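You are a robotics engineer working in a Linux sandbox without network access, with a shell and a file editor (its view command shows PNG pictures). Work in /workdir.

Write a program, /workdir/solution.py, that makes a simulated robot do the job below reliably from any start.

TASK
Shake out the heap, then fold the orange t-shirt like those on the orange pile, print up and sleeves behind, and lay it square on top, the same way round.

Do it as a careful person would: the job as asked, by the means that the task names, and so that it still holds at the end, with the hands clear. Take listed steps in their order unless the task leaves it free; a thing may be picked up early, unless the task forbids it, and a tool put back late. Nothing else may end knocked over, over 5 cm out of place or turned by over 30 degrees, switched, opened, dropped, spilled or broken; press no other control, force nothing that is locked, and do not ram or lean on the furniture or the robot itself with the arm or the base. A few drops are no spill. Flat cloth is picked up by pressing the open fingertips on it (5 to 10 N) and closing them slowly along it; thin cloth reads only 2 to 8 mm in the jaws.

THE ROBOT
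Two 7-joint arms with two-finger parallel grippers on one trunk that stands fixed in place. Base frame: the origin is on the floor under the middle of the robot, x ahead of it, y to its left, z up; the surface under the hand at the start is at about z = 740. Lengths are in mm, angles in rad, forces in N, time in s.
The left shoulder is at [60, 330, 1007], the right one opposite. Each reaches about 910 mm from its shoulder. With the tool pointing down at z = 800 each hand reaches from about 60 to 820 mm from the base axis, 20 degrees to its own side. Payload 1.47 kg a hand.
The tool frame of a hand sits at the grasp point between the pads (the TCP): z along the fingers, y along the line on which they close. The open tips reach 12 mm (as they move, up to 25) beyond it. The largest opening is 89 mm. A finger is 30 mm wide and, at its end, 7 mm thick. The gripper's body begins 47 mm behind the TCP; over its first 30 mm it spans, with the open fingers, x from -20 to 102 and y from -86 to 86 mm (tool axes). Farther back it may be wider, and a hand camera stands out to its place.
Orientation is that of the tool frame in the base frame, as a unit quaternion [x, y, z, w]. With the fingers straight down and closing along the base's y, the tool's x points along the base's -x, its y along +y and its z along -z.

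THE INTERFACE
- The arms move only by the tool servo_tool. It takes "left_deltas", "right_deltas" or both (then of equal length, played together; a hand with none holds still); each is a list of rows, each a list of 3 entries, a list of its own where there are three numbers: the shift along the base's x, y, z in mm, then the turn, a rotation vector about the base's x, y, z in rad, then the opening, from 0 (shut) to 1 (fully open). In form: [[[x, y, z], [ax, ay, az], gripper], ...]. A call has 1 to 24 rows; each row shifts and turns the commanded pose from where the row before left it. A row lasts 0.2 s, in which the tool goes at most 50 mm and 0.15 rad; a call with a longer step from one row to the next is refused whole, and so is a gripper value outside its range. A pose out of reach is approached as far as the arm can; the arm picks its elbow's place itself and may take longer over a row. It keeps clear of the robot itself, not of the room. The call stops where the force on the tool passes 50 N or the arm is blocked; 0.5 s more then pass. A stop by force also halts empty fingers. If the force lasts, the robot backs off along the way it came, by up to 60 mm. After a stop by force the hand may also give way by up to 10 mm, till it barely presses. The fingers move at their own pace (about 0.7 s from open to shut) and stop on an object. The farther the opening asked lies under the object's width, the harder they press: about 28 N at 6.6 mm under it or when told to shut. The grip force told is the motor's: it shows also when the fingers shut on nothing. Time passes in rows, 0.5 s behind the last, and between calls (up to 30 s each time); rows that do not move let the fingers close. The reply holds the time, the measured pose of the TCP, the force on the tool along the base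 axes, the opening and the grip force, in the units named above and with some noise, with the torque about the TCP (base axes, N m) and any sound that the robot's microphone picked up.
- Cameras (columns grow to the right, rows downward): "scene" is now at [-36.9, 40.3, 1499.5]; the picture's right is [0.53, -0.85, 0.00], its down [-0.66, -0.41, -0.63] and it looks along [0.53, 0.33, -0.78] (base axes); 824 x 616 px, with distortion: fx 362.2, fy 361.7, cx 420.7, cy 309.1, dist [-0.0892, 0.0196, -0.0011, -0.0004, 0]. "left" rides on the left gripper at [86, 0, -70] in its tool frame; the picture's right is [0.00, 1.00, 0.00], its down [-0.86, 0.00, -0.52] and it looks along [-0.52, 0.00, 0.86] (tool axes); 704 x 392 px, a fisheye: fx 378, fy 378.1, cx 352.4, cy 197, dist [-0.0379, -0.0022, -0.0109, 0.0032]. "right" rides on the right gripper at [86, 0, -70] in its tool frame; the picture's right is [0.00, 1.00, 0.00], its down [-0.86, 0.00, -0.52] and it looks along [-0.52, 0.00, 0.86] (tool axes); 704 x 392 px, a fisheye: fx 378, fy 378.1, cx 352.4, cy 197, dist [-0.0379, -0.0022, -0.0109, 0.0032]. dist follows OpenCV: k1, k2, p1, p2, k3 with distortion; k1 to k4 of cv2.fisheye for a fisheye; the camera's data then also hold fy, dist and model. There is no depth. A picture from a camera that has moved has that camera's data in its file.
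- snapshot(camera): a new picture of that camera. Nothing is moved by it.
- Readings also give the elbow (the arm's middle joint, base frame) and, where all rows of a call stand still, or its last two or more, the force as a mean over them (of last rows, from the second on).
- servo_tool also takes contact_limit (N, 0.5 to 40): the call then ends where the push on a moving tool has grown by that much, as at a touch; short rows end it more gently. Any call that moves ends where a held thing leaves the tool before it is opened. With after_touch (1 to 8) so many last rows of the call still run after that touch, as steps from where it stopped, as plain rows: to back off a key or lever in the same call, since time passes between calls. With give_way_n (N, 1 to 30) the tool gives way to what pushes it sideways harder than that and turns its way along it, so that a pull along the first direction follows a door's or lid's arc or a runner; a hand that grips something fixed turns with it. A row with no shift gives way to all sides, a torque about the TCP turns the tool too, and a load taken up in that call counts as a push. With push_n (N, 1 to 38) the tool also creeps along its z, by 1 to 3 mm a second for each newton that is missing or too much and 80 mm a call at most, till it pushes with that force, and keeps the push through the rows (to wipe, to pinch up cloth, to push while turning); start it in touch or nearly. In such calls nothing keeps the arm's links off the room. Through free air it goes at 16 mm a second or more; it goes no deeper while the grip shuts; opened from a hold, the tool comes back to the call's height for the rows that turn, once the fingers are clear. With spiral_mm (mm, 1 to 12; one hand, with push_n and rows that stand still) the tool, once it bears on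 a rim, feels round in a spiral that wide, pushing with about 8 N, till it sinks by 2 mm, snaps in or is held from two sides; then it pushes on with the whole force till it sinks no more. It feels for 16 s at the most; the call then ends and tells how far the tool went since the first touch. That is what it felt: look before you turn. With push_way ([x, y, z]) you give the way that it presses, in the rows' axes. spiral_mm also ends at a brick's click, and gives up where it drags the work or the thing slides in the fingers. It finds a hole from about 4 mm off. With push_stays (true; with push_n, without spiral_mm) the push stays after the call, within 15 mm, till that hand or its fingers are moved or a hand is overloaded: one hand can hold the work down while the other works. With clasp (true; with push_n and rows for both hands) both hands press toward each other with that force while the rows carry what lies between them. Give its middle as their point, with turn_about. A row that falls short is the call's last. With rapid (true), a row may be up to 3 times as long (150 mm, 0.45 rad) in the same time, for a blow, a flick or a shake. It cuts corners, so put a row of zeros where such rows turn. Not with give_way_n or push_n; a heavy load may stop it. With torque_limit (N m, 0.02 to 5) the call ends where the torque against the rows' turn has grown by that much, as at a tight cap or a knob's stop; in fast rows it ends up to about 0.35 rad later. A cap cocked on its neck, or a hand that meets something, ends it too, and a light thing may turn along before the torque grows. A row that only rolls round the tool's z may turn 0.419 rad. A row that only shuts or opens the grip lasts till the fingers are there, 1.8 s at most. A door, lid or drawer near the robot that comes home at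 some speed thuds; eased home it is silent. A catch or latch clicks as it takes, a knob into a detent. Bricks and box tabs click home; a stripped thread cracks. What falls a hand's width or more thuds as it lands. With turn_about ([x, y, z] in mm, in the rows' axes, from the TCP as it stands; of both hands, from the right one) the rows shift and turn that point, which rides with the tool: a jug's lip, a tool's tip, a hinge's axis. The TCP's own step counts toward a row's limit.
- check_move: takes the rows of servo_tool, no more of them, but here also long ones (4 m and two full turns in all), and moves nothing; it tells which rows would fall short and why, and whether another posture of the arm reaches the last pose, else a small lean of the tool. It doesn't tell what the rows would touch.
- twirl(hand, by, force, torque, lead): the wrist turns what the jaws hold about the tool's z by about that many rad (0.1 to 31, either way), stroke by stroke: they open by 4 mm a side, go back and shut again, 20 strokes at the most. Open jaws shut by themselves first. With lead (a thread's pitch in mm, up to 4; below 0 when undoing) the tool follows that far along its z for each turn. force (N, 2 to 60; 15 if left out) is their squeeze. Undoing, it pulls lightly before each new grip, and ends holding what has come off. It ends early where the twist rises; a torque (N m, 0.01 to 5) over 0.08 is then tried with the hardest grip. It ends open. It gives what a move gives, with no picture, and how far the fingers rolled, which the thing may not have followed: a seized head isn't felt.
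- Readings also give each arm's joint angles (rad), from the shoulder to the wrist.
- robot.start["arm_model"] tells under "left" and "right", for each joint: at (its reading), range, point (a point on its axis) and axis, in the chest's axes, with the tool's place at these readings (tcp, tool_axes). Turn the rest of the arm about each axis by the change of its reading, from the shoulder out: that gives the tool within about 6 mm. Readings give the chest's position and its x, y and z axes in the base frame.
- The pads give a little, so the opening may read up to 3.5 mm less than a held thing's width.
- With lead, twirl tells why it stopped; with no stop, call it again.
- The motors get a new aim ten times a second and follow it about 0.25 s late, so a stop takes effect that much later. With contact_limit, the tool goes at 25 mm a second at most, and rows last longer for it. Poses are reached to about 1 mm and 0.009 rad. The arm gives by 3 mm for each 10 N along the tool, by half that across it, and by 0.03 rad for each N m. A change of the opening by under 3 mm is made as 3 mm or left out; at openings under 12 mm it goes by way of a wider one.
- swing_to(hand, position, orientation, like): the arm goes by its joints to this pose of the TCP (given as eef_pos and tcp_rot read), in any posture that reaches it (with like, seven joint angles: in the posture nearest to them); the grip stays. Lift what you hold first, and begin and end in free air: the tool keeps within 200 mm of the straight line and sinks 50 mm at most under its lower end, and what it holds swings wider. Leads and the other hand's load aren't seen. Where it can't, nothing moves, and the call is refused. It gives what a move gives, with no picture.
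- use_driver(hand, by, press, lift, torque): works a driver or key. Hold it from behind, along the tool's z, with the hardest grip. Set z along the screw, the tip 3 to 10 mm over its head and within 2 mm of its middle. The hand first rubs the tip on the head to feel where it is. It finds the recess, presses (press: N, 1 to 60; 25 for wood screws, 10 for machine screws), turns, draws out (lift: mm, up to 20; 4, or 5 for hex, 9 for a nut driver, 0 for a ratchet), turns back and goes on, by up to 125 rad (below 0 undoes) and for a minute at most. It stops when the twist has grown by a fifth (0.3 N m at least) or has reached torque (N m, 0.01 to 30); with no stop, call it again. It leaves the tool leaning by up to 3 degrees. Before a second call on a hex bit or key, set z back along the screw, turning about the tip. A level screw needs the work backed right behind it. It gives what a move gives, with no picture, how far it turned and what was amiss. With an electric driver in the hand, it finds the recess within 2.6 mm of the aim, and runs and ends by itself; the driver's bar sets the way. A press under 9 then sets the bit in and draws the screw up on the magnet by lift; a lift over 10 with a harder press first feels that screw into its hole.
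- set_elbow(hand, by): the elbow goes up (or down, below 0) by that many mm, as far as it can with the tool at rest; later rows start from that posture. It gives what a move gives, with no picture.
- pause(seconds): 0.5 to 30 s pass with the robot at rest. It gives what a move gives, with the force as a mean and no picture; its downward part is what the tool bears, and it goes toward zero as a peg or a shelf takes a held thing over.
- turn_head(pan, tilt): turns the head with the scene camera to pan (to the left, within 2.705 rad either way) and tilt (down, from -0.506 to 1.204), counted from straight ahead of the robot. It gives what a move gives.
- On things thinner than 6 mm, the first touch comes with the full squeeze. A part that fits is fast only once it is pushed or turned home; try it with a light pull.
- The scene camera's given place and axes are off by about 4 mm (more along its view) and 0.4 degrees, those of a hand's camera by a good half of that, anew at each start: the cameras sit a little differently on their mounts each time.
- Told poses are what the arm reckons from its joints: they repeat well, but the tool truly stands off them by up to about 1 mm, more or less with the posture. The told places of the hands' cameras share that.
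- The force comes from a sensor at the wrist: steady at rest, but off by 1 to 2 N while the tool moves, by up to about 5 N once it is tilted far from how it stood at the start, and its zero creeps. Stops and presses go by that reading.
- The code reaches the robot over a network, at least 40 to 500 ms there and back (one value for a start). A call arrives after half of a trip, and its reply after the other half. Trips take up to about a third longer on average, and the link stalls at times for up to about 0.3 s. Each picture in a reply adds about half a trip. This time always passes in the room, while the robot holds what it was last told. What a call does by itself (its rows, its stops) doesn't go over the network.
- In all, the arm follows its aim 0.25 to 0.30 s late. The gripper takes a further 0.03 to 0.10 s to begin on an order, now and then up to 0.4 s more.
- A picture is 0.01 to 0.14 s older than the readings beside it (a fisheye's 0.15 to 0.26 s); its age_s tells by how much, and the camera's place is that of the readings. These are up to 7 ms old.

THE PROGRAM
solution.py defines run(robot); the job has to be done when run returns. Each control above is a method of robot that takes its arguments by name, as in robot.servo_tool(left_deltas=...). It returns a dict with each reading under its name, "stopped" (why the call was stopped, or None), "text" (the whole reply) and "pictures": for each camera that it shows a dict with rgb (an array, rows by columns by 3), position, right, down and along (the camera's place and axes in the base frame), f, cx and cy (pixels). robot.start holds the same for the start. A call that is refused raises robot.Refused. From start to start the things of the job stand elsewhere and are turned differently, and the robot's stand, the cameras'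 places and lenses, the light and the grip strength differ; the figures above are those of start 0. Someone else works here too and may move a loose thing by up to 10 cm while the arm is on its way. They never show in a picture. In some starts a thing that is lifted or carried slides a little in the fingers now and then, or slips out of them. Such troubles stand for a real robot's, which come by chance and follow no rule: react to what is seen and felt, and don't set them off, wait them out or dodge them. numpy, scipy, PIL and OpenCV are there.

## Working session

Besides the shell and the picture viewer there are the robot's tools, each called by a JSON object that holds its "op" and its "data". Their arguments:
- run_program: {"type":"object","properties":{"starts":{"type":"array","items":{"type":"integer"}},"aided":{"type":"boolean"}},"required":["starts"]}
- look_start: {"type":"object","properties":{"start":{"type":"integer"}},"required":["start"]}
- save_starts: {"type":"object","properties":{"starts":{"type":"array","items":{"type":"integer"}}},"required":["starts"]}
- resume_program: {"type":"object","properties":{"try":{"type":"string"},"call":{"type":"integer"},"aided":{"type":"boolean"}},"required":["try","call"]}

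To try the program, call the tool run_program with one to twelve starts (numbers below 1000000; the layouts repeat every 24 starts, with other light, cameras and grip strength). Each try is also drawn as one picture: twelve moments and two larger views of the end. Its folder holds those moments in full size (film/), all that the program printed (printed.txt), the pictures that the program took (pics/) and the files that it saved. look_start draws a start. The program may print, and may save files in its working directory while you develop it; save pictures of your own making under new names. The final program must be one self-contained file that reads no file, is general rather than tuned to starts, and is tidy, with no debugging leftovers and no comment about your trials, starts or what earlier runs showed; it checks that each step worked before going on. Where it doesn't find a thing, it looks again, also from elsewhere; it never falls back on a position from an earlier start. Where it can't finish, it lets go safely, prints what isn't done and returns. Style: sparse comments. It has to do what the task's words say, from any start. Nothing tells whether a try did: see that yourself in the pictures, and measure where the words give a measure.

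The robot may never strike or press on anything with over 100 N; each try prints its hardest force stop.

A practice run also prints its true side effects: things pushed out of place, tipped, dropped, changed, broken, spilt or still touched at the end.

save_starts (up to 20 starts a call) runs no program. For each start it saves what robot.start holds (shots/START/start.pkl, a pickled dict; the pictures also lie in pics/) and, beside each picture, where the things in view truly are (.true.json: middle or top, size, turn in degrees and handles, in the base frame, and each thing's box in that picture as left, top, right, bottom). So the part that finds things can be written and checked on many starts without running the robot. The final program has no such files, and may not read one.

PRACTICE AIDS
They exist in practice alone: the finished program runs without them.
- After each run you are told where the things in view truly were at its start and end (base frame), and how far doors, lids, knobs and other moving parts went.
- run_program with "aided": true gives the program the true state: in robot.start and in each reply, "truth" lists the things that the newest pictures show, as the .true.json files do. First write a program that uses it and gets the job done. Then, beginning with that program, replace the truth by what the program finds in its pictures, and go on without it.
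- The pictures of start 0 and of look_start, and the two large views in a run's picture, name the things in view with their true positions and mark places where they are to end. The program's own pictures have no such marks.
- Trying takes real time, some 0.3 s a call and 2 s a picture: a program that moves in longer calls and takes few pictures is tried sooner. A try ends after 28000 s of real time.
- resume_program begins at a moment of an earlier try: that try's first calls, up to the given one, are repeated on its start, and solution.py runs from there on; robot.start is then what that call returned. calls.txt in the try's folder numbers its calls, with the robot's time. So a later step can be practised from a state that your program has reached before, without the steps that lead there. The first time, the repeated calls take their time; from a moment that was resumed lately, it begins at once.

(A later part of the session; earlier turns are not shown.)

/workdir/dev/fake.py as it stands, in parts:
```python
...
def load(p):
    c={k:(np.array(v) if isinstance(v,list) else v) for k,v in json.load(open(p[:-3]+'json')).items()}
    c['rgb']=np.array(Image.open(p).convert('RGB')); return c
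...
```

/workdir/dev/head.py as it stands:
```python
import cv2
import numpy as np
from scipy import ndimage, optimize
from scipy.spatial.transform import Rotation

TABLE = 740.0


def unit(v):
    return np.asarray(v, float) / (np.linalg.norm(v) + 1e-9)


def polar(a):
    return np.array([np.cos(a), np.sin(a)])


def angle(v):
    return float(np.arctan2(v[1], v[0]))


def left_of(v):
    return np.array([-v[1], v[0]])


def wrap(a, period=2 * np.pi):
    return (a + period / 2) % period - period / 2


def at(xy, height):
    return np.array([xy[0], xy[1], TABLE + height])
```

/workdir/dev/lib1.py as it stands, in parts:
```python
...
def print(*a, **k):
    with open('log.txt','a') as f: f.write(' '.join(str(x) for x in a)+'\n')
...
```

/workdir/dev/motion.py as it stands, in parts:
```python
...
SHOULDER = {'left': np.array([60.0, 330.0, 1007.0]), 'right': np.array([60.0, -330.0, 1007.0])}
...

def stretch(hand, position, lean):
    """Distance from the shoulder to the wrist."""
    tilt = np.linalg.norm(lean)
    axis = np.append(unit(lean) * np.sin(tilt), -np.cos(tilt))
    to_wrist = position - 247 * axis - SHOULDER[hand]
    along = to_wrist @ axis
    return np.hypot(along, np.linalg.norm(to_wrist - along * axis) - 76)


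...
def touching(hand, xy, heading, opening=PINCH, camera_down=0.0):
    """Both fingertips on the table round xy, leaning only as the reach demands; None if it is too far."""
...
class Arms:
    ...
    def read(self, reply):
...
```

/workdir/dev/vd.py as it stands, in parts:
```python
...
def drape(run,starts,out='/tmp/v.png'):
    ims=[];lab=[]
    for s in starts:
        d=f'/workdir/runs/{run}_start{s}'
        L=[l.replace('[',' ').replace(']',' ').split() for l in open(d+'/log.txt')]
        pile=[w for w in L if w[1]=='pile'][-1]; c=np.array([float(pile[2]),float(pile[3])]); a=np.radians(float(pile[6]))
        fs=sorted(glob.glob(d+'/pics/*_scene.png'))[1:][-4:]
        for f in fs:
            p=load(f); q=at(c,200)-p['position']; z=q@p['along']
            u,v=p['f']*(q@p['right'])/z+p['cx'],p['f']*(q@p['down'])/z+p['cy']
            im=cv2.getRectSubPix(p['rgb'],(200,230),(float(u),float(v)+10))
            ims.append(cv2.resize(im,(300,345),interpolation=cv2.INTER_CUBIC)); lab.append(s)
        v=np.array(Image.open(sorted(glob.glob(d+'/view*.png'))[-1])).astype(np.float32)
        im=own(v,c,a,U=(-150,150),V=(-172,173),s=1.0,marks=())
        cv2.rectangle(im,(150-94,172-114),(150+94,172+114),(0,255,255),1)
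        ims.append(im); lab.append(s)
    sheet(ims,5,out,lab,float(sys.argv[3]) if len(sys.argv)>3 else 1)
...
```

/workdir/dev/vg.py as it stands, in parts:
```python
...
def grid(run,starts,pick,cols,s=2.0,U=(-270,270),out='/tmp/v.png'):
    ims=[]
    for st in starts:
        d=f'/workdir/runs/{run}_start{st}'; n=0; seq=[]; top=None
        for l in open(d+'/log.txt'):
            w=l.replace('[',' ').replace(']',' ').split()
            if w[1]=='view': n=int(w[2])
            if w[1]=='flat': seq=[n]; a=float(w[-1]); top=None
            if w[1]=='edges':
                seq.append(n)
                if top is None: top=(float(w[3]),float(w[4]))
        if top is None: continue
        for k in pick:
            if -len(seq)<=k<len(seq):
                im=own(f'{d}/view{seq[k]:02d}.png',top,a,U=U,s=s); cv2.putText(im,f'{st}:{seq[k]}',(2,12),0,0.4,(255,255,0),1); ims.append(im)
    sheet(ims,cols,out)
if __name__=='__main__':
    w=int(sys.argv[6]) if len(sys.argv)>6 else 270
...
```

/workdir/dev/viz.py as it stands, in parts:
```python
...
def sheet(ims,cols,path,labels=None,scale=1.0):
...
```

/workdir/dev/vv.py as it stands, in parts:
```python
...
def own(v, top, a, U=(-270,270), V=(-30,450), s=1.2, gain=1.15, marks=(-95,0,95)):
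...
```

View /tmp/v1.png

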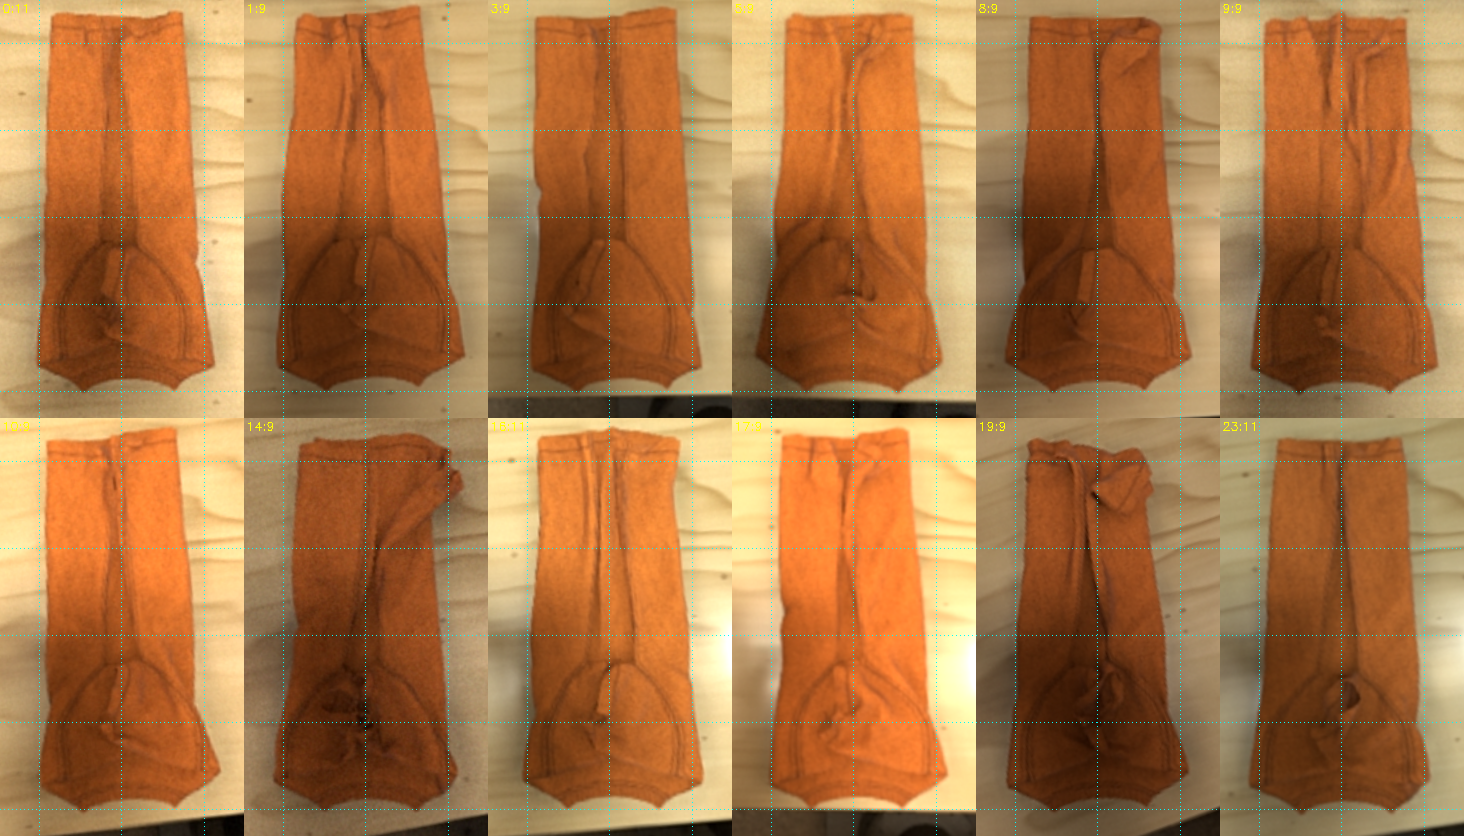

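View /tmp/v.png

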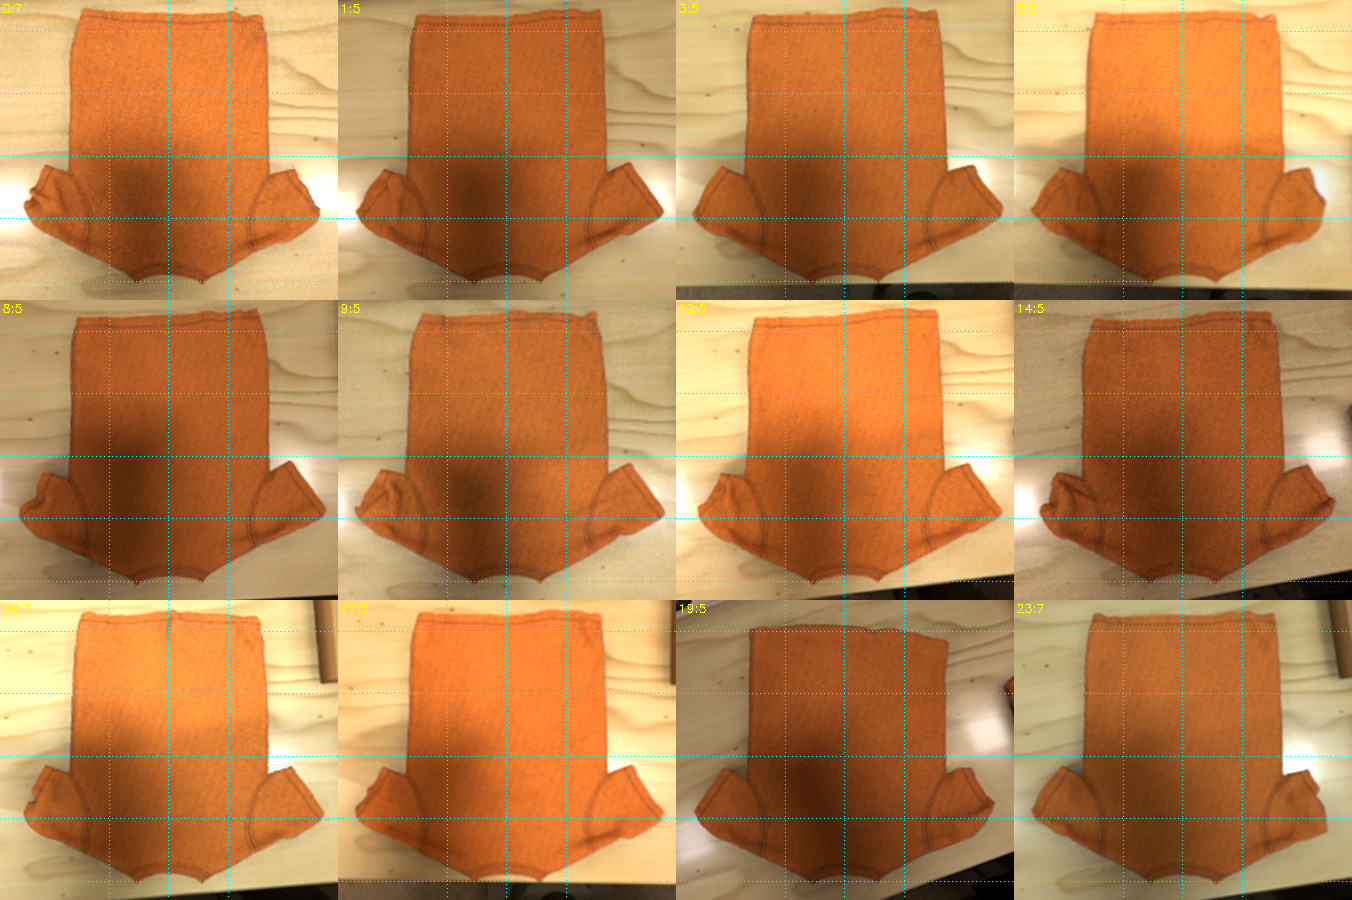

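```bash
cd /workdir/runs; ls 014_start3 014_start3/film; cat 014_start3/printed.txt | tail; cat 014_start19/log.txt | cut -c1-220
```

```text
014_start3:
calls.log
calls.txt
film
film.png
log.txt
pics
printed.txt
solution.py
view01.png
view02.png
view03.png
view04.png
view05.png
view06.png
view07.png
view08.png
view09.png
view10.png
view11.png

014_start3/film:
00_0s.png
01_21s.png
02_32s.png
03_51s.png
04_68s.png
05_92s.png
06_105s.png
07_125s.png
08_149s.png
09_175s.png
10_182s.png
11_195s.png
0/0 P {'hold': 130, 'crease': 88, 'hem': 82, 'hemv': 340, 'tipv': 100, 'roll': 0, 'toe': 0.5, 'bite': 0.34, 'drag': 10, 'high': 275, 'low': 200, 'back': -5, 'end': 10, 'endgap': 20, 'dv': 40}
4/9 view 1
4/9 survey 244 776 218 831
26/302 view 2
26/302 truth heap [[466 635 756] [447 717 741] [393 630 741] [388 552 747]] [364 618 749] 0.27 797
26/302 collar 76.4 16 2.42 [[0.268 60] [0.105 96]]
32/343 pinch [[2.9 28.2 2.7]]
46/496 view 3
46/497 truth hang [[379 498 778] [464 355 742] [383 358 743] [453 807 756]] [328 601 742] 0.48 784
46/497 collar 99.2 10.8 0.711 [[0.359 96] [0.536 96]]
54/545 pinch [[2.9 27.8 3] [6.8 3.9 3.12]]
57/602 diagonal 408
68/685 view 4
68/685 truth diagonal [[488 402 752] [613 218 744] [294 364 749] [632 699 752]] [398 604 742] 0.77 769
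68/685 collar 105 12.3 0.609 [[0.428 96] [0.455 96]]
68/685 face 0.0125 0
76/714 pinch [[3.2 27.9 2.9] [2.9 28.6 1.71]]
76/714 plan [189 [294.5 547.5] [ 0.94 -0.34] 26.7 65.9 52.2]
79/739 shoulders 317 72.1
92/824 view 5
92/825 truth shoulders [[706 541 741] [566 293 742] [316 296 742] [470 731 751]] [298 542 742] 0.91 765
92/825 collar 105 10.7 0.636 [[0.495 96] [0.482 96]]
92/825 flat [155 153 153 159 159 159] [238 236] 410 -0.0258 -0.349
92/825 face 0.00946 0
99/857 pinch [[3.2 28.1 3]]
99/857 fold 1 [153 340] 56.6 0.00937
107/908 view 6
107/908 edges 1 [288.55 545.87] [106 147 186 203 182 89 73 68 65 61] [123 208 232 214 155 155 155 155 155 141] 780
114/935 pinch [[2.9 28.3 3]]
114/935 fold 1 [205.38 174.6 ] 105 -0.00315
122/983 view 7
122/984 edges 1 [288.55 545.87] [105 100 94 90 88 83 76 70 66 61] [127 209 233 214 155 156 155 154 156 128] 779
128/1014 pinch [[3.6 27.8 3.6]]
128/1014 fold -1 [-154 340] 56.7 0.000791
136/1069 view 8
136/1069 edges 1 [288.55 545.87] [102 98 94 90 90 88 83 82 81 80] [103 137 162 182 174 71 61 55 60 56] 792
141/1093 pinch [[2.9 13.2 4.3]]
141/1093 fold -1 [-182.81  171.82] 79.6 0.000791
150/1145 view 9
150/1145 edges 1 [288.55 545.87] [103 99 96 92 92 89 84 82 82 81] [102 93 78 76 75 69 63 57 60 55] 791
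153/1152 view 10
153/1152 pile [395.12 115.46] [178 218] -5.64
153/1152 TROUBLE the shoulders are out of reach
157/1159 view 11
157/1159 truth end [[684 449 770] [592 404 761] [389 515 763] [363 490 753]] [300 540 742] 0.46 791
```

View /workdir/runs/014_start3/film.png

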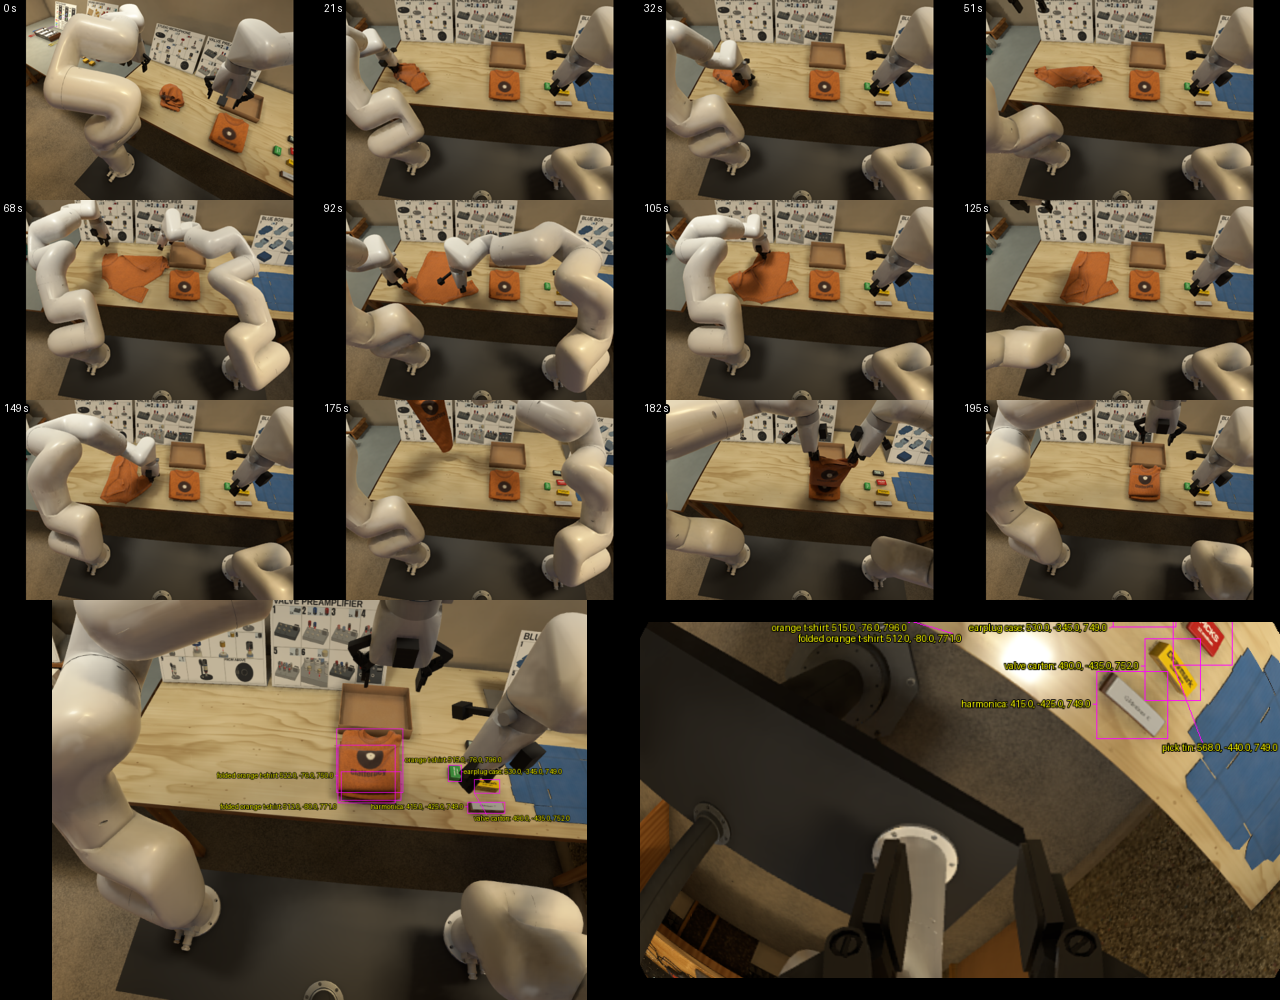

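```bash
cd /workdir/runs; ls 014_start3/pics | tail -8; cat ../shots/3/pics/*scene*.true.json | head -c 2500; echo; for s in 0 1 3 5 8 9 10 14 16 17 23; do echo $s $(grep 'truth end' 014_start$s/log.txt | cut -d' ' -f4-) $(grep ' drape' 014_start$s/log.txt); grep pinch 014_start$s/log.txt | tail -2 | cut -d' ' -f3-| tr '\n' ' '; echo; done
cd ../dev; python3 - <<'E'
from vv import *
ims=[];lab=[]
for s in [0,1,3,5,8,9,10,14,16,17,23]:
    d=f'/workdir/runs/014_start{s}'
    L=[l.replace('[',' ').replace(']',' ').split() for l in open(d+'/log.txt')]
    pile=[w for w in L if w[1]=='pile'][-1]; c=np.array([float(pile[2]),float(pile[3])])
    p=load(sorted(glob.glob(d+'/pics/*_scene.png'))[-1])
    im=np.array(Image.open(sorted(glob.glob(d+'/film/*.png'))[-1]).convert('RGB'))
    q=at(c,50)-p['position']; z=q@p['along']
    u,v=p['f']*(q@p['right'])/z+p['cx'],p['f']*(q@p['down'])/z+p['cy']
    k=im.shape[1]/p['rgb'].shape[1]
    im=cv2.getRectSubPix(im,(int(150*k),int(150*k)),(float(u*k),float(v*k)))
    ims.append(cv2.resize(im,(360,360),interpolation=cv2.INTER_CUBIC)); lab.append(s)
sheet(ims,4,'/tmp/v.png',lab)
E
```

```text
122_scene.json
122_scene.png
124_scene.json
124_scene.png
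127_left.json
127_left.png
129_left.json
129_left.png
{"time_s": 0.0, "things": [{"name": "orange t-shirt", "centre": [569.0, 334.0, 772.0], "corners": [[477.0, 345.0, 747.0], [494.0, 239.0, 744.0], [676.0, 314.0, 745.0], [613.0, 429.0, 760.0]], "top_z": 846.0, "own_corners": [[572.0, 272.0, 742.0], [571.0, 321.0, 741.0], [665.0, 366.0, 741.0], [498.0, 287.0, 741.0]], "lies_open": 0.2, "neck": [590.0, 423.0, 744.0], "box": [411, 257, 488, 345]}, {"name": "folded orange t-shirt", "centre": [512.0, -80.0, 771.0], "size": [189.0, 229.0, 21.0], "yaw": -88.0, "tilt": 0, "foot_top_z": [761.0, 782.0], "box": [570, 346, 687, 474]}, {"name": "folded orange t-shirt", "centre": [522.0, -76.0, 750.0], "size": [189.0, 229.0, 21.0], "yaw": -91.0, "tilt": 0, "foot_top_z": [738.0, 762.0], "box": [563, 349, 657, 474]}]}
0 [[431 49 791] [444 26 793] [388 55 793] [410 11 797]] [459 36 793] 0.25 827 227/1561 drape 143 2.02 43.9
[[3.5 6.5 3]] [[3.5 27.8 4.1] [5.1 28.2 4.6]] 
1 [[444 33 790] [441 -9 786] [377 16 799] [382 4 810]] [457 0 786] 0.27 825 172/1182 drape 143 1.33 45.9
[[2.7 9.9 3]] [[4.2 10 3.8] [4.2 27.8 4]] 
3 [[587 -52 790] [589 -105 794] [540 -62 789] [545 -113 803]] [616 -102 783] 0.26 823 171/1276 drape 137 0.176 44.6
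[[3.1 8 3]] [[6.1 15.9 3.5] [3.7 27.9 4.3]] 
5 [[585 -11 789] [596 -49 791] [562 -39 789] [566 -51 802]] [622 -43 768] 0.29 821 166/1271 drape 142 1.38 45.2
[[4 7.9 4.3]] [[4.4 23.2 3.5] [6 9.9 4.7]] 
8 [[466 -70 791] [467 -85 790] [456 -63 790] [457 -111 798]] [513 -94 771] 0.29 814 167/1214 drape 142 1.18 45.8
[[3.6 7 3]] [[6.3 15.8 3.9] [4.3 27.2 5.8]] 
9 [[406 -3 786] [407 -51 789] [403 0 792] [398 -44 795]] [454 -25 769] 0.3 817 165/1254 drape 141 1.34 44.5
[[2.7 27.6 3.1]] [[4.8 27.5 4] [4.8 28.1 3.6]] 
10 [[519 -28 791] [528 -52 788] [486 -34 793] [504 -69 796]] [558 -31 783] 0.28 818 166/1215 drape 142 1.11 45.8
[[3.6 7.5 2.9]] [[5.5 3.5 4.4] [4.3 27.3 4.9]] 
14 [[457 168 742] [473 -65 744] [428 -4 786] [461 35 789]] [534 48 772] 0.39 806 150/1138 drape 141 1.58 43.9
[[3.6 8.6 3.6]] [[4.4 21.4 4] [7.5 9.9 5.6]] 
16 [[475 -7 792] [481 -55 786] [429 5 793] [448 -36 796]] [507 -7 783] 0.28 822 216/1504 drape 142 1.41 44.7
[[3.6 5.7 3.1]] [[3.6 27.3 4] [4.3 27.4 3.7]] 
17 [[586 -84 788] [592 -136 787] [547 -95 794] [567 -150 805]] [627 -120 775] 0.29 816 174/1251 drape 139 1.41 46.5
[[3.2 4.7 3.1]] [[6.4 14.1 4.7] [5.8 17.5 4.3]] 
23 [[482 24 791] [485 -28 789] [452 26 791] [474 -14 793]] [524 -6 775] 0.29 817 191/1461 drape 143 0.622 44
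[[2.9 10.6 2.1]] [[6.1 10.3 3.6] [7.2 12.1 4.2]] 
```

View /tmp/v.png

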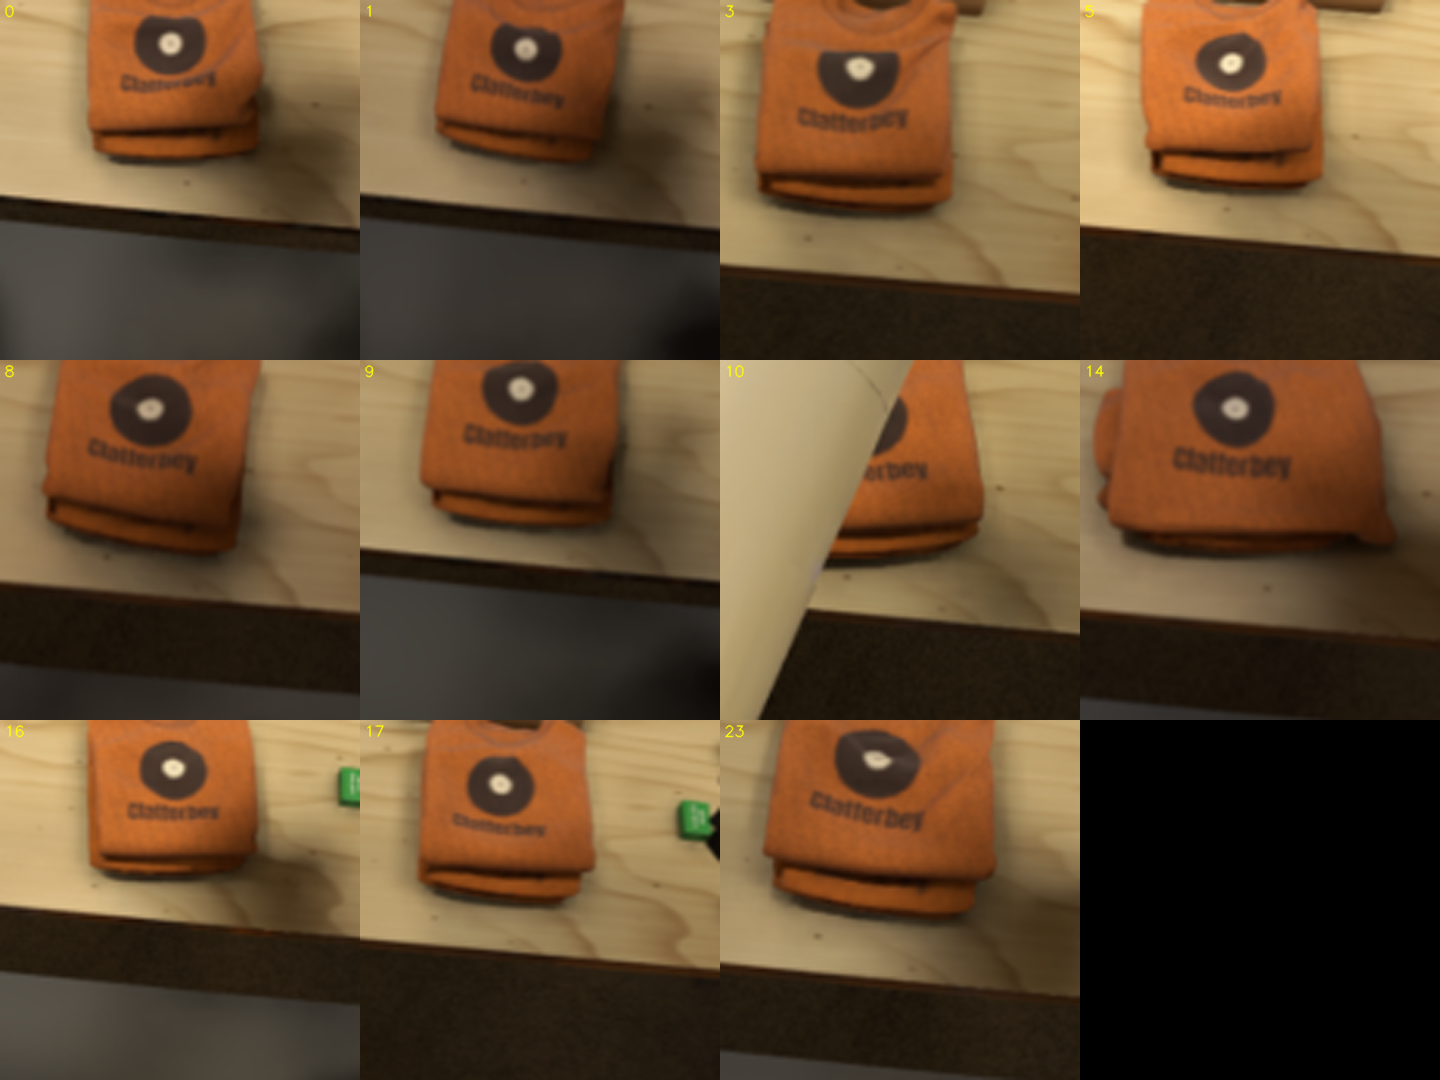

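```bash
cd /workdir/dev; awk '$1>75 && $1<92' ../runs/014_start19/calls.log | sed 's/F \[[^]]*\]//g' | cut -c1-200; grep -n "" ../runs/014_start19/calls.txt | sed -n '44,50p' | cut -c1-300; python3 - <<'E'
import json,glob
for s in range(24):
    fs=glob.glob(f'/workdir/shots/{s}/pics/*.true.json'); T={}
    for f in fs:
        for t in json.load(open(f))['things']:
            k=t['name']
            if k=='folded orange t-shirt' and t['centre'][2]<760: continue
            T[k]=t
    p=T.get('folded orange t-shirt'); h=T.get('orange t-shirt')
    print(s,p and (p['centre'][:2],p['yaw']),h and h['centre'][:2], T.get('card tray',{}).get('centre'))
exec(open('head.py').read()); exec(open('motion.py').read())
for d in range(700,900,10):
    xy=SHOULDER['right'][:2]+d*polar(1.27)
    a=touching('right',xy,-0.35-1.45,0.56,0.2); b=touching('right',xy,-0.35+1.57,0.56)
    print(d, None if a is None else round(np.linalg.norm(a[4:6]),2), None if b is None else round(np.linalg.norm(b[4:6]),2),end=' | ')
E
```

```text
76.4 714 | l [554 676 767] q [-0.4, 0.7, -0.3, 1.6, 0.3, 0.8, -0.4]  w 3.2 g 27.9 | r [331 440 770] q [-1.5, -1.3, 2.5, 1.0, 1.2, 0.4, -0.7]  w 2.9 g 28.6 
78.9 739 | l [552 676 859] q [-0.4, 0.6, -0.3, 1.6, 0.2, 1.0, -0.4]  w 3.2 g 28.2 | r [330 438 875] q [-1.8, -1.0, 2.9, 1.2, 0.4, 0.4, -0.3]  w 2.9 g 28.6 
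84.8 796 | l [413 676 772] q [-0.4, 0.4, -0.4, 2.1, 0.3, 0.6, -0.2]  w 3.2 g 28.5 | r [302 370 776] q [-1.6, -1.1, 2.7, 1.1, 0.5, 0.8, -0.7]  w 2.9 g 27.1 
86.8 814 | l [400 681 852] q [-0.3, 0.2, -0.5, 2.1, 0.1, 0.8, -0.1]  w 35.1 g 0.1 | r [287 375 856] q [-1.6, -1.0, 2.6, 1.1, 0.5, 1.0, -0.6]  w 35.5 g 0.0 
90.1 819 | l [ 454  525 1194] q [-0.1, -0.5, -0.3, 2.0, 0.1, 1.1, -0.5]  w 88.3 g 0.1 | r [ 300 -250 1050] q [-1.8, 1.1, 2.5, 2.4, -0.5, 1.7, 0.4]  w 38.8 g 0.0 
91.5 823 | l [ 417  524 1218] q [-0.2, -0.3, -0.3, 1.6, -0.0, 1.6, -0.5]  w 88.3 g 0.1 | r [ 301 -250 1050] q [-1.8, 1.1, 2.5, 2.4, -0.5, 1.7, 0.4]  w 38.8 g 0.0 
44:44 90.1 s servo_tool
45:45 90.3 s snapshot
46:46 91.5 s servo_tool
47:47 91.6 s snapshot
48:48 94.8 s servo_tool
49:49 96.7 s servo_tool
50:50 98.8 s servo_tool
0 ([353.0, 34.0], -83.0) [441.0, 376.0] [615.0, -45.0, 762.0]
1 ([356.0, 15.0], -94.0) [419.0, 384.0] [615.0, -45.0, 762.0]
2 ([387.0, 42.0], -88.0) [469.0, 434.0] [660.0, 10.0, 762.0]
3 ([512.0, -80.0], -88.0) [569.0, 334.0] None
4 ([326.0, 1.0], -89.0) [419.0, 434.0] [600.0, 26.0, 762.0]
5 ([504.0, -46.0], -87.0) [569.0, 334.0] None
6 ([442.0, 63.0], -82.0) [519.0, 434.0] [712.0, -8.0, 762.0]
7 ([404.0, 36.0], -96.0) [469.0, 434.0] [665.0, 5.0, 762.0]
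8 ([391.0, -80.0], -95.0) [469.0, 334.0] None
9 ([335.0, -21.0], -88.0) [419.0, 384.0] [605.0, -39.0, 762.0]
10 ([448.0, -48.0], -79.0) [519.0, 334.0] [715.0, -95.0, 762.0]
11 ([355.0, 47.0], -88.0) [419.0, 434.0] [615.0, 5.0, 762.0]
12 ([432.0, -91.0], -91.0) [541.0, 376.0] None
13 ([392.0, -78.0], -84.0) [469.0, 334.0] [665.0, -95.0, 762.0]
14 ([410.0, 40.0], -84.0) [469.0, 384.0] None
15 ([451.0, 24.0], -96.0) [541.0, 376.0] [715.0, -45.0, 762.0]
16 ([399.0, -14.0], -83.0) [491.0, 426.0] [665.0, 5.0, 762.0]
17 ([507.0, -112.0], -91.0) [569.0, 334.0] None
18 ([403.0, -64.0], -86.0) [469.0, 384.0] None
19 ([396.0, 113.0], -96.0) [469.0, 434.0] [665.0, 5.0, 762.0]
20 ([354.0, 38.0], -80.0) [441.0, 376.0] [615.0, -45.0, 762.0]
21 ([486.0, -35.0], -93.0) [569.0, 334.0] None
22 ([383.0, 68.0], -85.0) [491.0, 426.0] [653.0, 4.0, 762.0]
23 ([405.0, 9.0], -92.0) [491.0, 426.0] [665.0, 5.0, 762.0]
700 0.2 0.04 | 710 0.2 0.08 | 720 0.2 0.16 | 730 0.2 0.2 | 740 0.24 0.24 | 750 0.28 0.28 | 760 0.32 0.32 | 770 0.36 0.36 | 780 0.44 0.44 | 790 0.48 0.48 | 800 0.52 0.56 | 810 0.52 0.6 | 820 None 0.68 | 830 None 0.8 | 840 None 0.8 | 850 None 0.8 | 860 None None | 870 None None | 880 None None | 890 None None | 
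```

```bash
cd /workdir/dev; for s in 3 9 19; do echo == $s; sed 's/F \[[^]]*\]//g; s/| l .*| r/r/' ../runs/014_start$s/calls.log | awk '{k=$4 $5 $6; if (k!=p) print; p=k}' | cut -c1-90 | awk 'NR<4 || ($1>40)' | head -24; done; python3 - <<'E'
import pickle
s=pickle.load(open('/workdir/shots/3/start.pkl','rb'))
print(s['arm_model']['right'])
E
```

```text
== 3
0.0 0 r [ 390   32 1087] q [0.8, 0.0, 0.1, 1.6, -0.0, 1.5, -2.3]  w 88.7 g 0.0 
2.7 3 r [ 300 -250 1050] q [0.2, -0.8, 0.1, 2.5, 0.0, 1.5, -0.3]  w 40.5 g 0.1 
4.1 6 r [ 301 -250 1051] q [0.2, -0.8, 0.1, 2.4, 0.0, 1.5, -0.3]  w 40.5 g 0.0 
54.4 557 r [622 251 843] q [0.6, 1.0, 0.3, 1.2, 0.3, 0.4, -0.8]  w 40.5 g 0.1 
56.5 576 r [623 252 775] q [0.6, 1.2, 0.4, 1.1, 0.3, 0.3, -0.9]  w 40.5 g 0.1 
59.2 626 r [618 254 770] q [0.6, 1.2, 0.4, 1.1, 0.3, 0.3, -0.9]  w 2.7 g 28.0 
62.1 676 r [ 365   75 1089] q [1.0, 0.1, -0.1, 1.6, 0.0, 1.5, -0.2]  w 2.7 g 28.2 
66.0 735 r [719  75 778] q [0.6, 1.1, -0.1, 1.1, 0.2, 0.6, -0.7]  w 2.7 g 27.6 
67.8 750 r [734  74 858] q [0.6, 1.0, -0.1, 1.0, 0.1, 0.8, -0.6]  w 36.0 g 0.0 
70.8 754 r [ 301 -250 1051] q [0.6, -0.8, -0.2, 2.4, -0.2, 1.5, -0.1]  w 38.8 g 0.0 
72.3 756 r [ 300 -250 1050] q [0.6, -0.8, -0.2, 2.4, -0.1, 1.5, -0.1]  w 38.8 g 0.0 
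75.9 761 r [410 253 838] q [1.0, 0.9, 0.1, 1.1, -0.1, 1.2, -0.1]  w 38.8 g 0.1 
77.8 772 r [410 253 768] q [1.0, 1.0, 0.1, 1.1, -0.1, 1.0, -0.1]  w 38.8 g 0.0 
80.0 793 r [417 252 767] q [1.0, 1.0, 0.1, 1.1, -0.1, 1.0, -0.1]  w 3.1 g 28.1 
84.9 844 r [ 789  147 1150] q [0.5, 0.9, 0.2, 0.8, -0.3, 0.2, -1.2]  w 3.1 g 27.3 
89.4 888 r [423 154 772] q [0.7, 0.7, 0.3, 1.6, -0.2, 0.8, -0.9]  w 3.1 g 28.1 
91.9 899 r [408 154 852] q [0.7, 0.6, 0.3, 1.6, -0.2, 1.0, -0.9]  w 35.4 g 0.1 
94.0 902 r [ 299 -250 1050] q [0.3, -0.8, 0.0, 2.5, 0.0, 1.5, -0.3]  w 41.1 g 0.0 
96.2 906 r [ 300 -250 1050] q [0.3, -0.8, 0.0, 2.4, 0.0, 1.5, -0.3]  w 41.1 g 0.0 
98.8 910 r [ 299 -250 1050] q [0.3, -0.8, 0.0, 2.5, 0.0, 1.5, -0.3]  w 41.1 g 0.0 
100.2 915 r [ 300 -250 1050] q [0.3, -0.8, 0.0, 2.4, 0.0, 1.5, -0.3]  w 41.1 g 0.1 
125.5 1058 r [ 301 -250 1050] q [0.3, -0.8, 0.0, 2.4, 0.0, 1.5, -0.3]  w 41.1 g 0.0 
127.0 1062 r [ 300 -250 1050] q [0.3, -0.8, 0.0, 2.5, 0.0, 1.5, -0.3]  w 41.1 g 0.0 
129.6 1066 r [ 300 -251 1050] q [0.3, -0.8, 0.0, 2.5, 0.0, 1.5, -0.3]  w 41.1 g 0.0 
== 9
0.0 0 r [ 387   64 1100] q [0.8, 0.1, 0.1, 1.5, -0.0, 1.5, -2.3]  w 88.8 g 0.0 
2.6 3 r [ 300 -250 1049] q [0.3, -0.8, 0.0, 2.5, 0.0, 1.5, -0.3]  w 39.7 g 0.1 
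49.4 492 r [464 321 843] q [0.8, 1.0, 0.3, 1.0, -0.4, 0.9, 0.3]  w 39.7 g 0.1 
51.5 510 r [461 321 773] q [0.9, 1.1, 0.3, 1.0, -0.4, 0.8, 0.4]  w 39.7 g 0.0 
53.6 546 r [458 326 771] q [0.9, 1.1, 0.3, 1.0, -0.4, 0.7, 0.4]  w 6.1 g 4.9 
57.4 606 r [ 249  131 1087] q [0.7, 0.1, 0.5, 1.6, -0.0, 1.5, 0.5]  w 5.2 g 3.2 
61.2 662 r [609 128 777] q [0.5, 1.0, 0.3, 1.1, -0.3, 0.9, 0.1]  w 5.2 g 3.2 
63.1 683 r [624 128 856] q [0.5, 1.0, 0.3, 0.9, -0.3, 1.2, 0.0]  w 35.3 g 0.1 
66.0 688 r [ 300 -249 1051] q [0.2, -0.8, 0.1, 2.4, 0.1, 1.5, -0.4]  w 41.2 g 0.0 
67.3 691 r [ 300 -251 1050] q [0.2, -0.8, 0.1, 2.4, 0.1, 1.5, -0.4]  w 41.2 g 0.0 
70.0 695 r [293 305 837] q [0.9, 1.0, 0.6, 1.1, -0.5, 1.2, 0.3]  w 41.2 g 0.2 
71.1 700 r [297 306 770] q [0.9, 1.0, 0.6, 1.2, -0.5, 1.1, 0.3]  w 41.2 g 0.0 
73.1 730 r [302 305 767] q [0.9, 1.0, 0.5, 1.2, -0.5, 1.1, 0.3]  w 5.7 g 3.5 
78.8 786 r [ 706  212 1149] q [0.4, 0.8, 0.5, 1.0, -0.9, 0.2, -0.7]  w 3.1 g 27.7 
83.2 829 r [343 221 771] q [0.6, 0.9, 0.7, 1.5, -0.6, 1.0, -0.6]  w 3.1 g 27.7 
85.2 839 r [329 220 851] q [0.5, 0.8, 0.8, 1.5, -0.6, 1.1, -0.6]  w 35.3 g 0.1 
87.4 842 r [ 299 -250 1050] q [-0.2, -0.8, 0.3, 2.4, 0.2, 1.5, -0.6]  w 41.2 g 0.2 
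88.8 845 r [ 300 -250 1050] q [-0.2, -0.8, 0.3, 2.4, 0.2, 1.5, -0.6]  w 41.2 g 0.1 
92.5 853 r [ 301 -250 1050] q [-0.2, -0.8, 0.3, 2.4, 0.2, 1.5, -0.6]  w 41.2 g 0.0 
94.5 874 r [ 300 -250 1050] q [-0.2, -0.8, 0.3, 2.4, 0.2, 1.5, -0.6]  w 41.2 g 0.1 
97.5 900 r [ 301 -250 1050] q [-0.2, -0.8, 0.3, 2.4, 0.2, 1.5, -0.6]  w 41.2 g 0.1 
102.4 917 r [ 300 -250 1050] q [-0.2, -0.8, 0.3, 2.4, 0.2, 1.5, -0.6]  w 41.2 g 0.0 
151.8 1164 r [ 300 -249 1049] q [-0.2, -0.9, 0.3, 2.4, 0.2, 1.5, -0.6]  w 41.2 g 0.0 
153.2 1167 r [ 300 -250 1050] q [-0.2, -0.8, 0.3, 2.4, 0.2, 1.5, -0.6]  w 41.2 g 0.0 
== 19
0.0 0 r [ 463    1 1028] q [0.5, 0.1, 0.2, 1.7, -0.0, 1.3, -2.4]  w 88.7 g 0.0 
2.7 3 r [ 300 -250 1050] q [0.1, -0.8, 0.2, 2.4, 0.1, 1.5, -0.4]  w 39.5 g 0.0 
49.9 500 r [484 387 843] q [0.9, 1.1, 0.3, 1.0, -1.1, 0.4, 1.0]  w 39.5 g 0.1 
51.8 513 r [481 387 772] q [0.9, 1.3, 0.2, 0.9, -1.1, 0.3, 1.1]  w 39.5 g 0.0 
53.9 545 r [479 393 771] q [1.0, 1.3, 0.2, 0.9, -1.1, 0.3, 1.1]  w 6.8 g 3.9 
57.4 602 r [ 264  260 1087] q [0.7, 0.6, 0.8, 1.1, -0.4, 1.5, 0.8]  w 3.2 g 27.7 
61.5 658 r [617 256 780] q [0.5, 1.2, 0.4, 1.1, -0.9, 0.3, 0.7]  w 3.2 g 28.2 
63.5 677 r [632 255 860] q [0.5, 1.1, 0.5, 1.1, -0.8, 0.4, 0.5]  w 35.1 g 0.1 
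66.4 681 r [ 300 -249 1049] q [-0.3, -0.9, 0.4, 2.4, 0.3, 1.5, -0.6]  w 38.4 g 0.1 
67.8 683 r [ 301 -250 1050] q [-0.3, -0.9, 0.4, 2.4, 0.3, 1.5, -0.6]  w 38.4 g 0.0 
72.2 689 r [326 440 843] q [-1.5, -1.2, 2.4, 1.1, 1.2, 0.5, -0.6]  w 38.4 g 0.1 
74.3 697 r [324 440 773] q [-1.5, -1.3, 2.5, 1.0, 1.2, 0.4, -0.7]  w 38.4 g 0.1 
76.4 714 r [331 440 770] q [-1.5, -1.3, 2.5, 1.0, 1.2, 0.4, -0.7]  w 2.9 g 28.6 
78.9 739 r [330 438 875] q [-1.8, -1.0, 2.9, 1.2, 0.4, 0.4, -0.3]  w 2.9 g 28.6 
84.8 796 r [302 370 776] q [-1.6, -1.1, 2.7, 1.1, 0.5, 0.8, -0.7]  w 2.9 g 27.1 
86.8 814 r [287 375 856] q [-1.6, -1.0, 2.6, 1.1, 0.5, 1.0, -0.6]  w 35.5 g 0.0 
90.1 819 r [ 300 -250 1050] q [-1.8, 1.1, 2.5, 2.4, -0.5, 1.7, 0.4]  w 38.8 g 0.0 
91.5 823 r [ 301 -250 1050] q [-1.8, 1.1, 2.5, 2.4, -0.5, 1.7, 0.4]  w 38.8 g 0.0 
96.7 835 r [ 300 -250 1050] q [-1.8, 1.1, 2.5, 2.4, -0.5, 1.7, 0.4]  w 38.8 g 0.2 
106.7 906 r [ 301 -251 1050] q [-1.8, 1.1, 2.5, 2.4, -0.5, 1.7, 0.4]  w 38.8 g 0.0 
109.7 910 r [ 300 -250 1050] q [-1.8, 1.1, 2.5, 2.4, -0.5, 1.7, 0.4]  w 38.8 g 0.1 
126.3 993 r [ 300 -249 1050] q [-1.8, 1.1, 2.5, 2.4, -0.5, 1.7, 0.4]  w 38.8 g 0.0 
134.6 1064 r [ 300 -251 1050] q [-1.8, 1.1, 2.5, 2.4, -0.5, 1.7, 0.4]  w 38.8 g 0.1 
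136.0 1067 r [ 301 -250 1050] q [-1.8, 1.1, 2.5, 2.4, -0.5, 1.7, 0.4]  w 38.8 g 0.0 
{'at': [0.75625, 0.04067, 0.07679, 1.64881, -0.00367, 1.45159, -2.3089], 'range': [[-3.05433, 3.05433], [-2.02458, 2.05949], [-3.05433, 3.05433], [-0.05236, 3.15905], [-3.05433, 3.05433], [-1.65806, 3.10669], [-3.05433, 3.05433]], 'point': [[60.0, -330.0, 0.0], [60.0, -330.0, 0.0], [68.7, -321.8, 292.8], [103.9, -283.0, 290.6], [338.9, -24.6, 327.1], [338.9, -24.6, 327.1], [390.1, 31.6, 230.1]], 'axis': [[0.0, 0.0, 1.0], [-0.6862, 0.7274, 0.0], [0.0296, 0.0279, 0.9992], [-0.74, 0.6726, 0.0031], [0.6676, 0.7351, -0.1183], [-0.7403, 0.6723, -0.0006], [0.0008, 0.0, -1.0]], 'slides': [False, False, False, False, False, False, False], 'tcp': [390.2, 31.6, 80.3], 'tool_axes': [[-1.0, -0.0008, -0.0008], [-0.0008, 1.0, 0.0], [0.0008, 0.0, -1.0]]}
```

```bash
cd /workdir/dev; cat > vp.py <<'E'
import sys
from vv import *
def final(run,starts,cols=4,s=0.7,both=False):
    ims=[];lab=[]
    for st in starts:
        d=f'/workdir/runs/{run}_start{st}'
        L=[l.replace('[',' ').replace(']',' ').split() for l in open(d+'/log.txt')]
        pile=[w for w in L if w[1]=='pile']
        if not pile: continue
        pile=pile[-1]; c=np.array([float(pile[2]),float(pile[3])]); a=np.radians(float(pile[6]))
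        fs=sorted(glob.glob(d+'/view*.png'))
        for f in fs[-2:] if both else fs[-1:]:
            im=own(f,c,a,U=(-125,125),V=(-140,145),s=s,marks=(),gain=1.0)
            cv2.rectangle(im,(int((125-94.5)/s),int((145-114.5)/s)),(int((125+94.5)/s),int((145+114.5)/s)),(0,255,255),1)
            ims.append(im); lab.append(st)
    sheet(ims,cols,'/tmp/v.png',lab)
if __name__=='__main__': final(sys.argv[1],sys.argv[2].split(','),int(sys.argv[3]),float(sys.argv[4]),len(sys.argv)>5)
E
python3 vp.py 014 0,1,8,17 4 0.7 both
```

```text
(no output)
```

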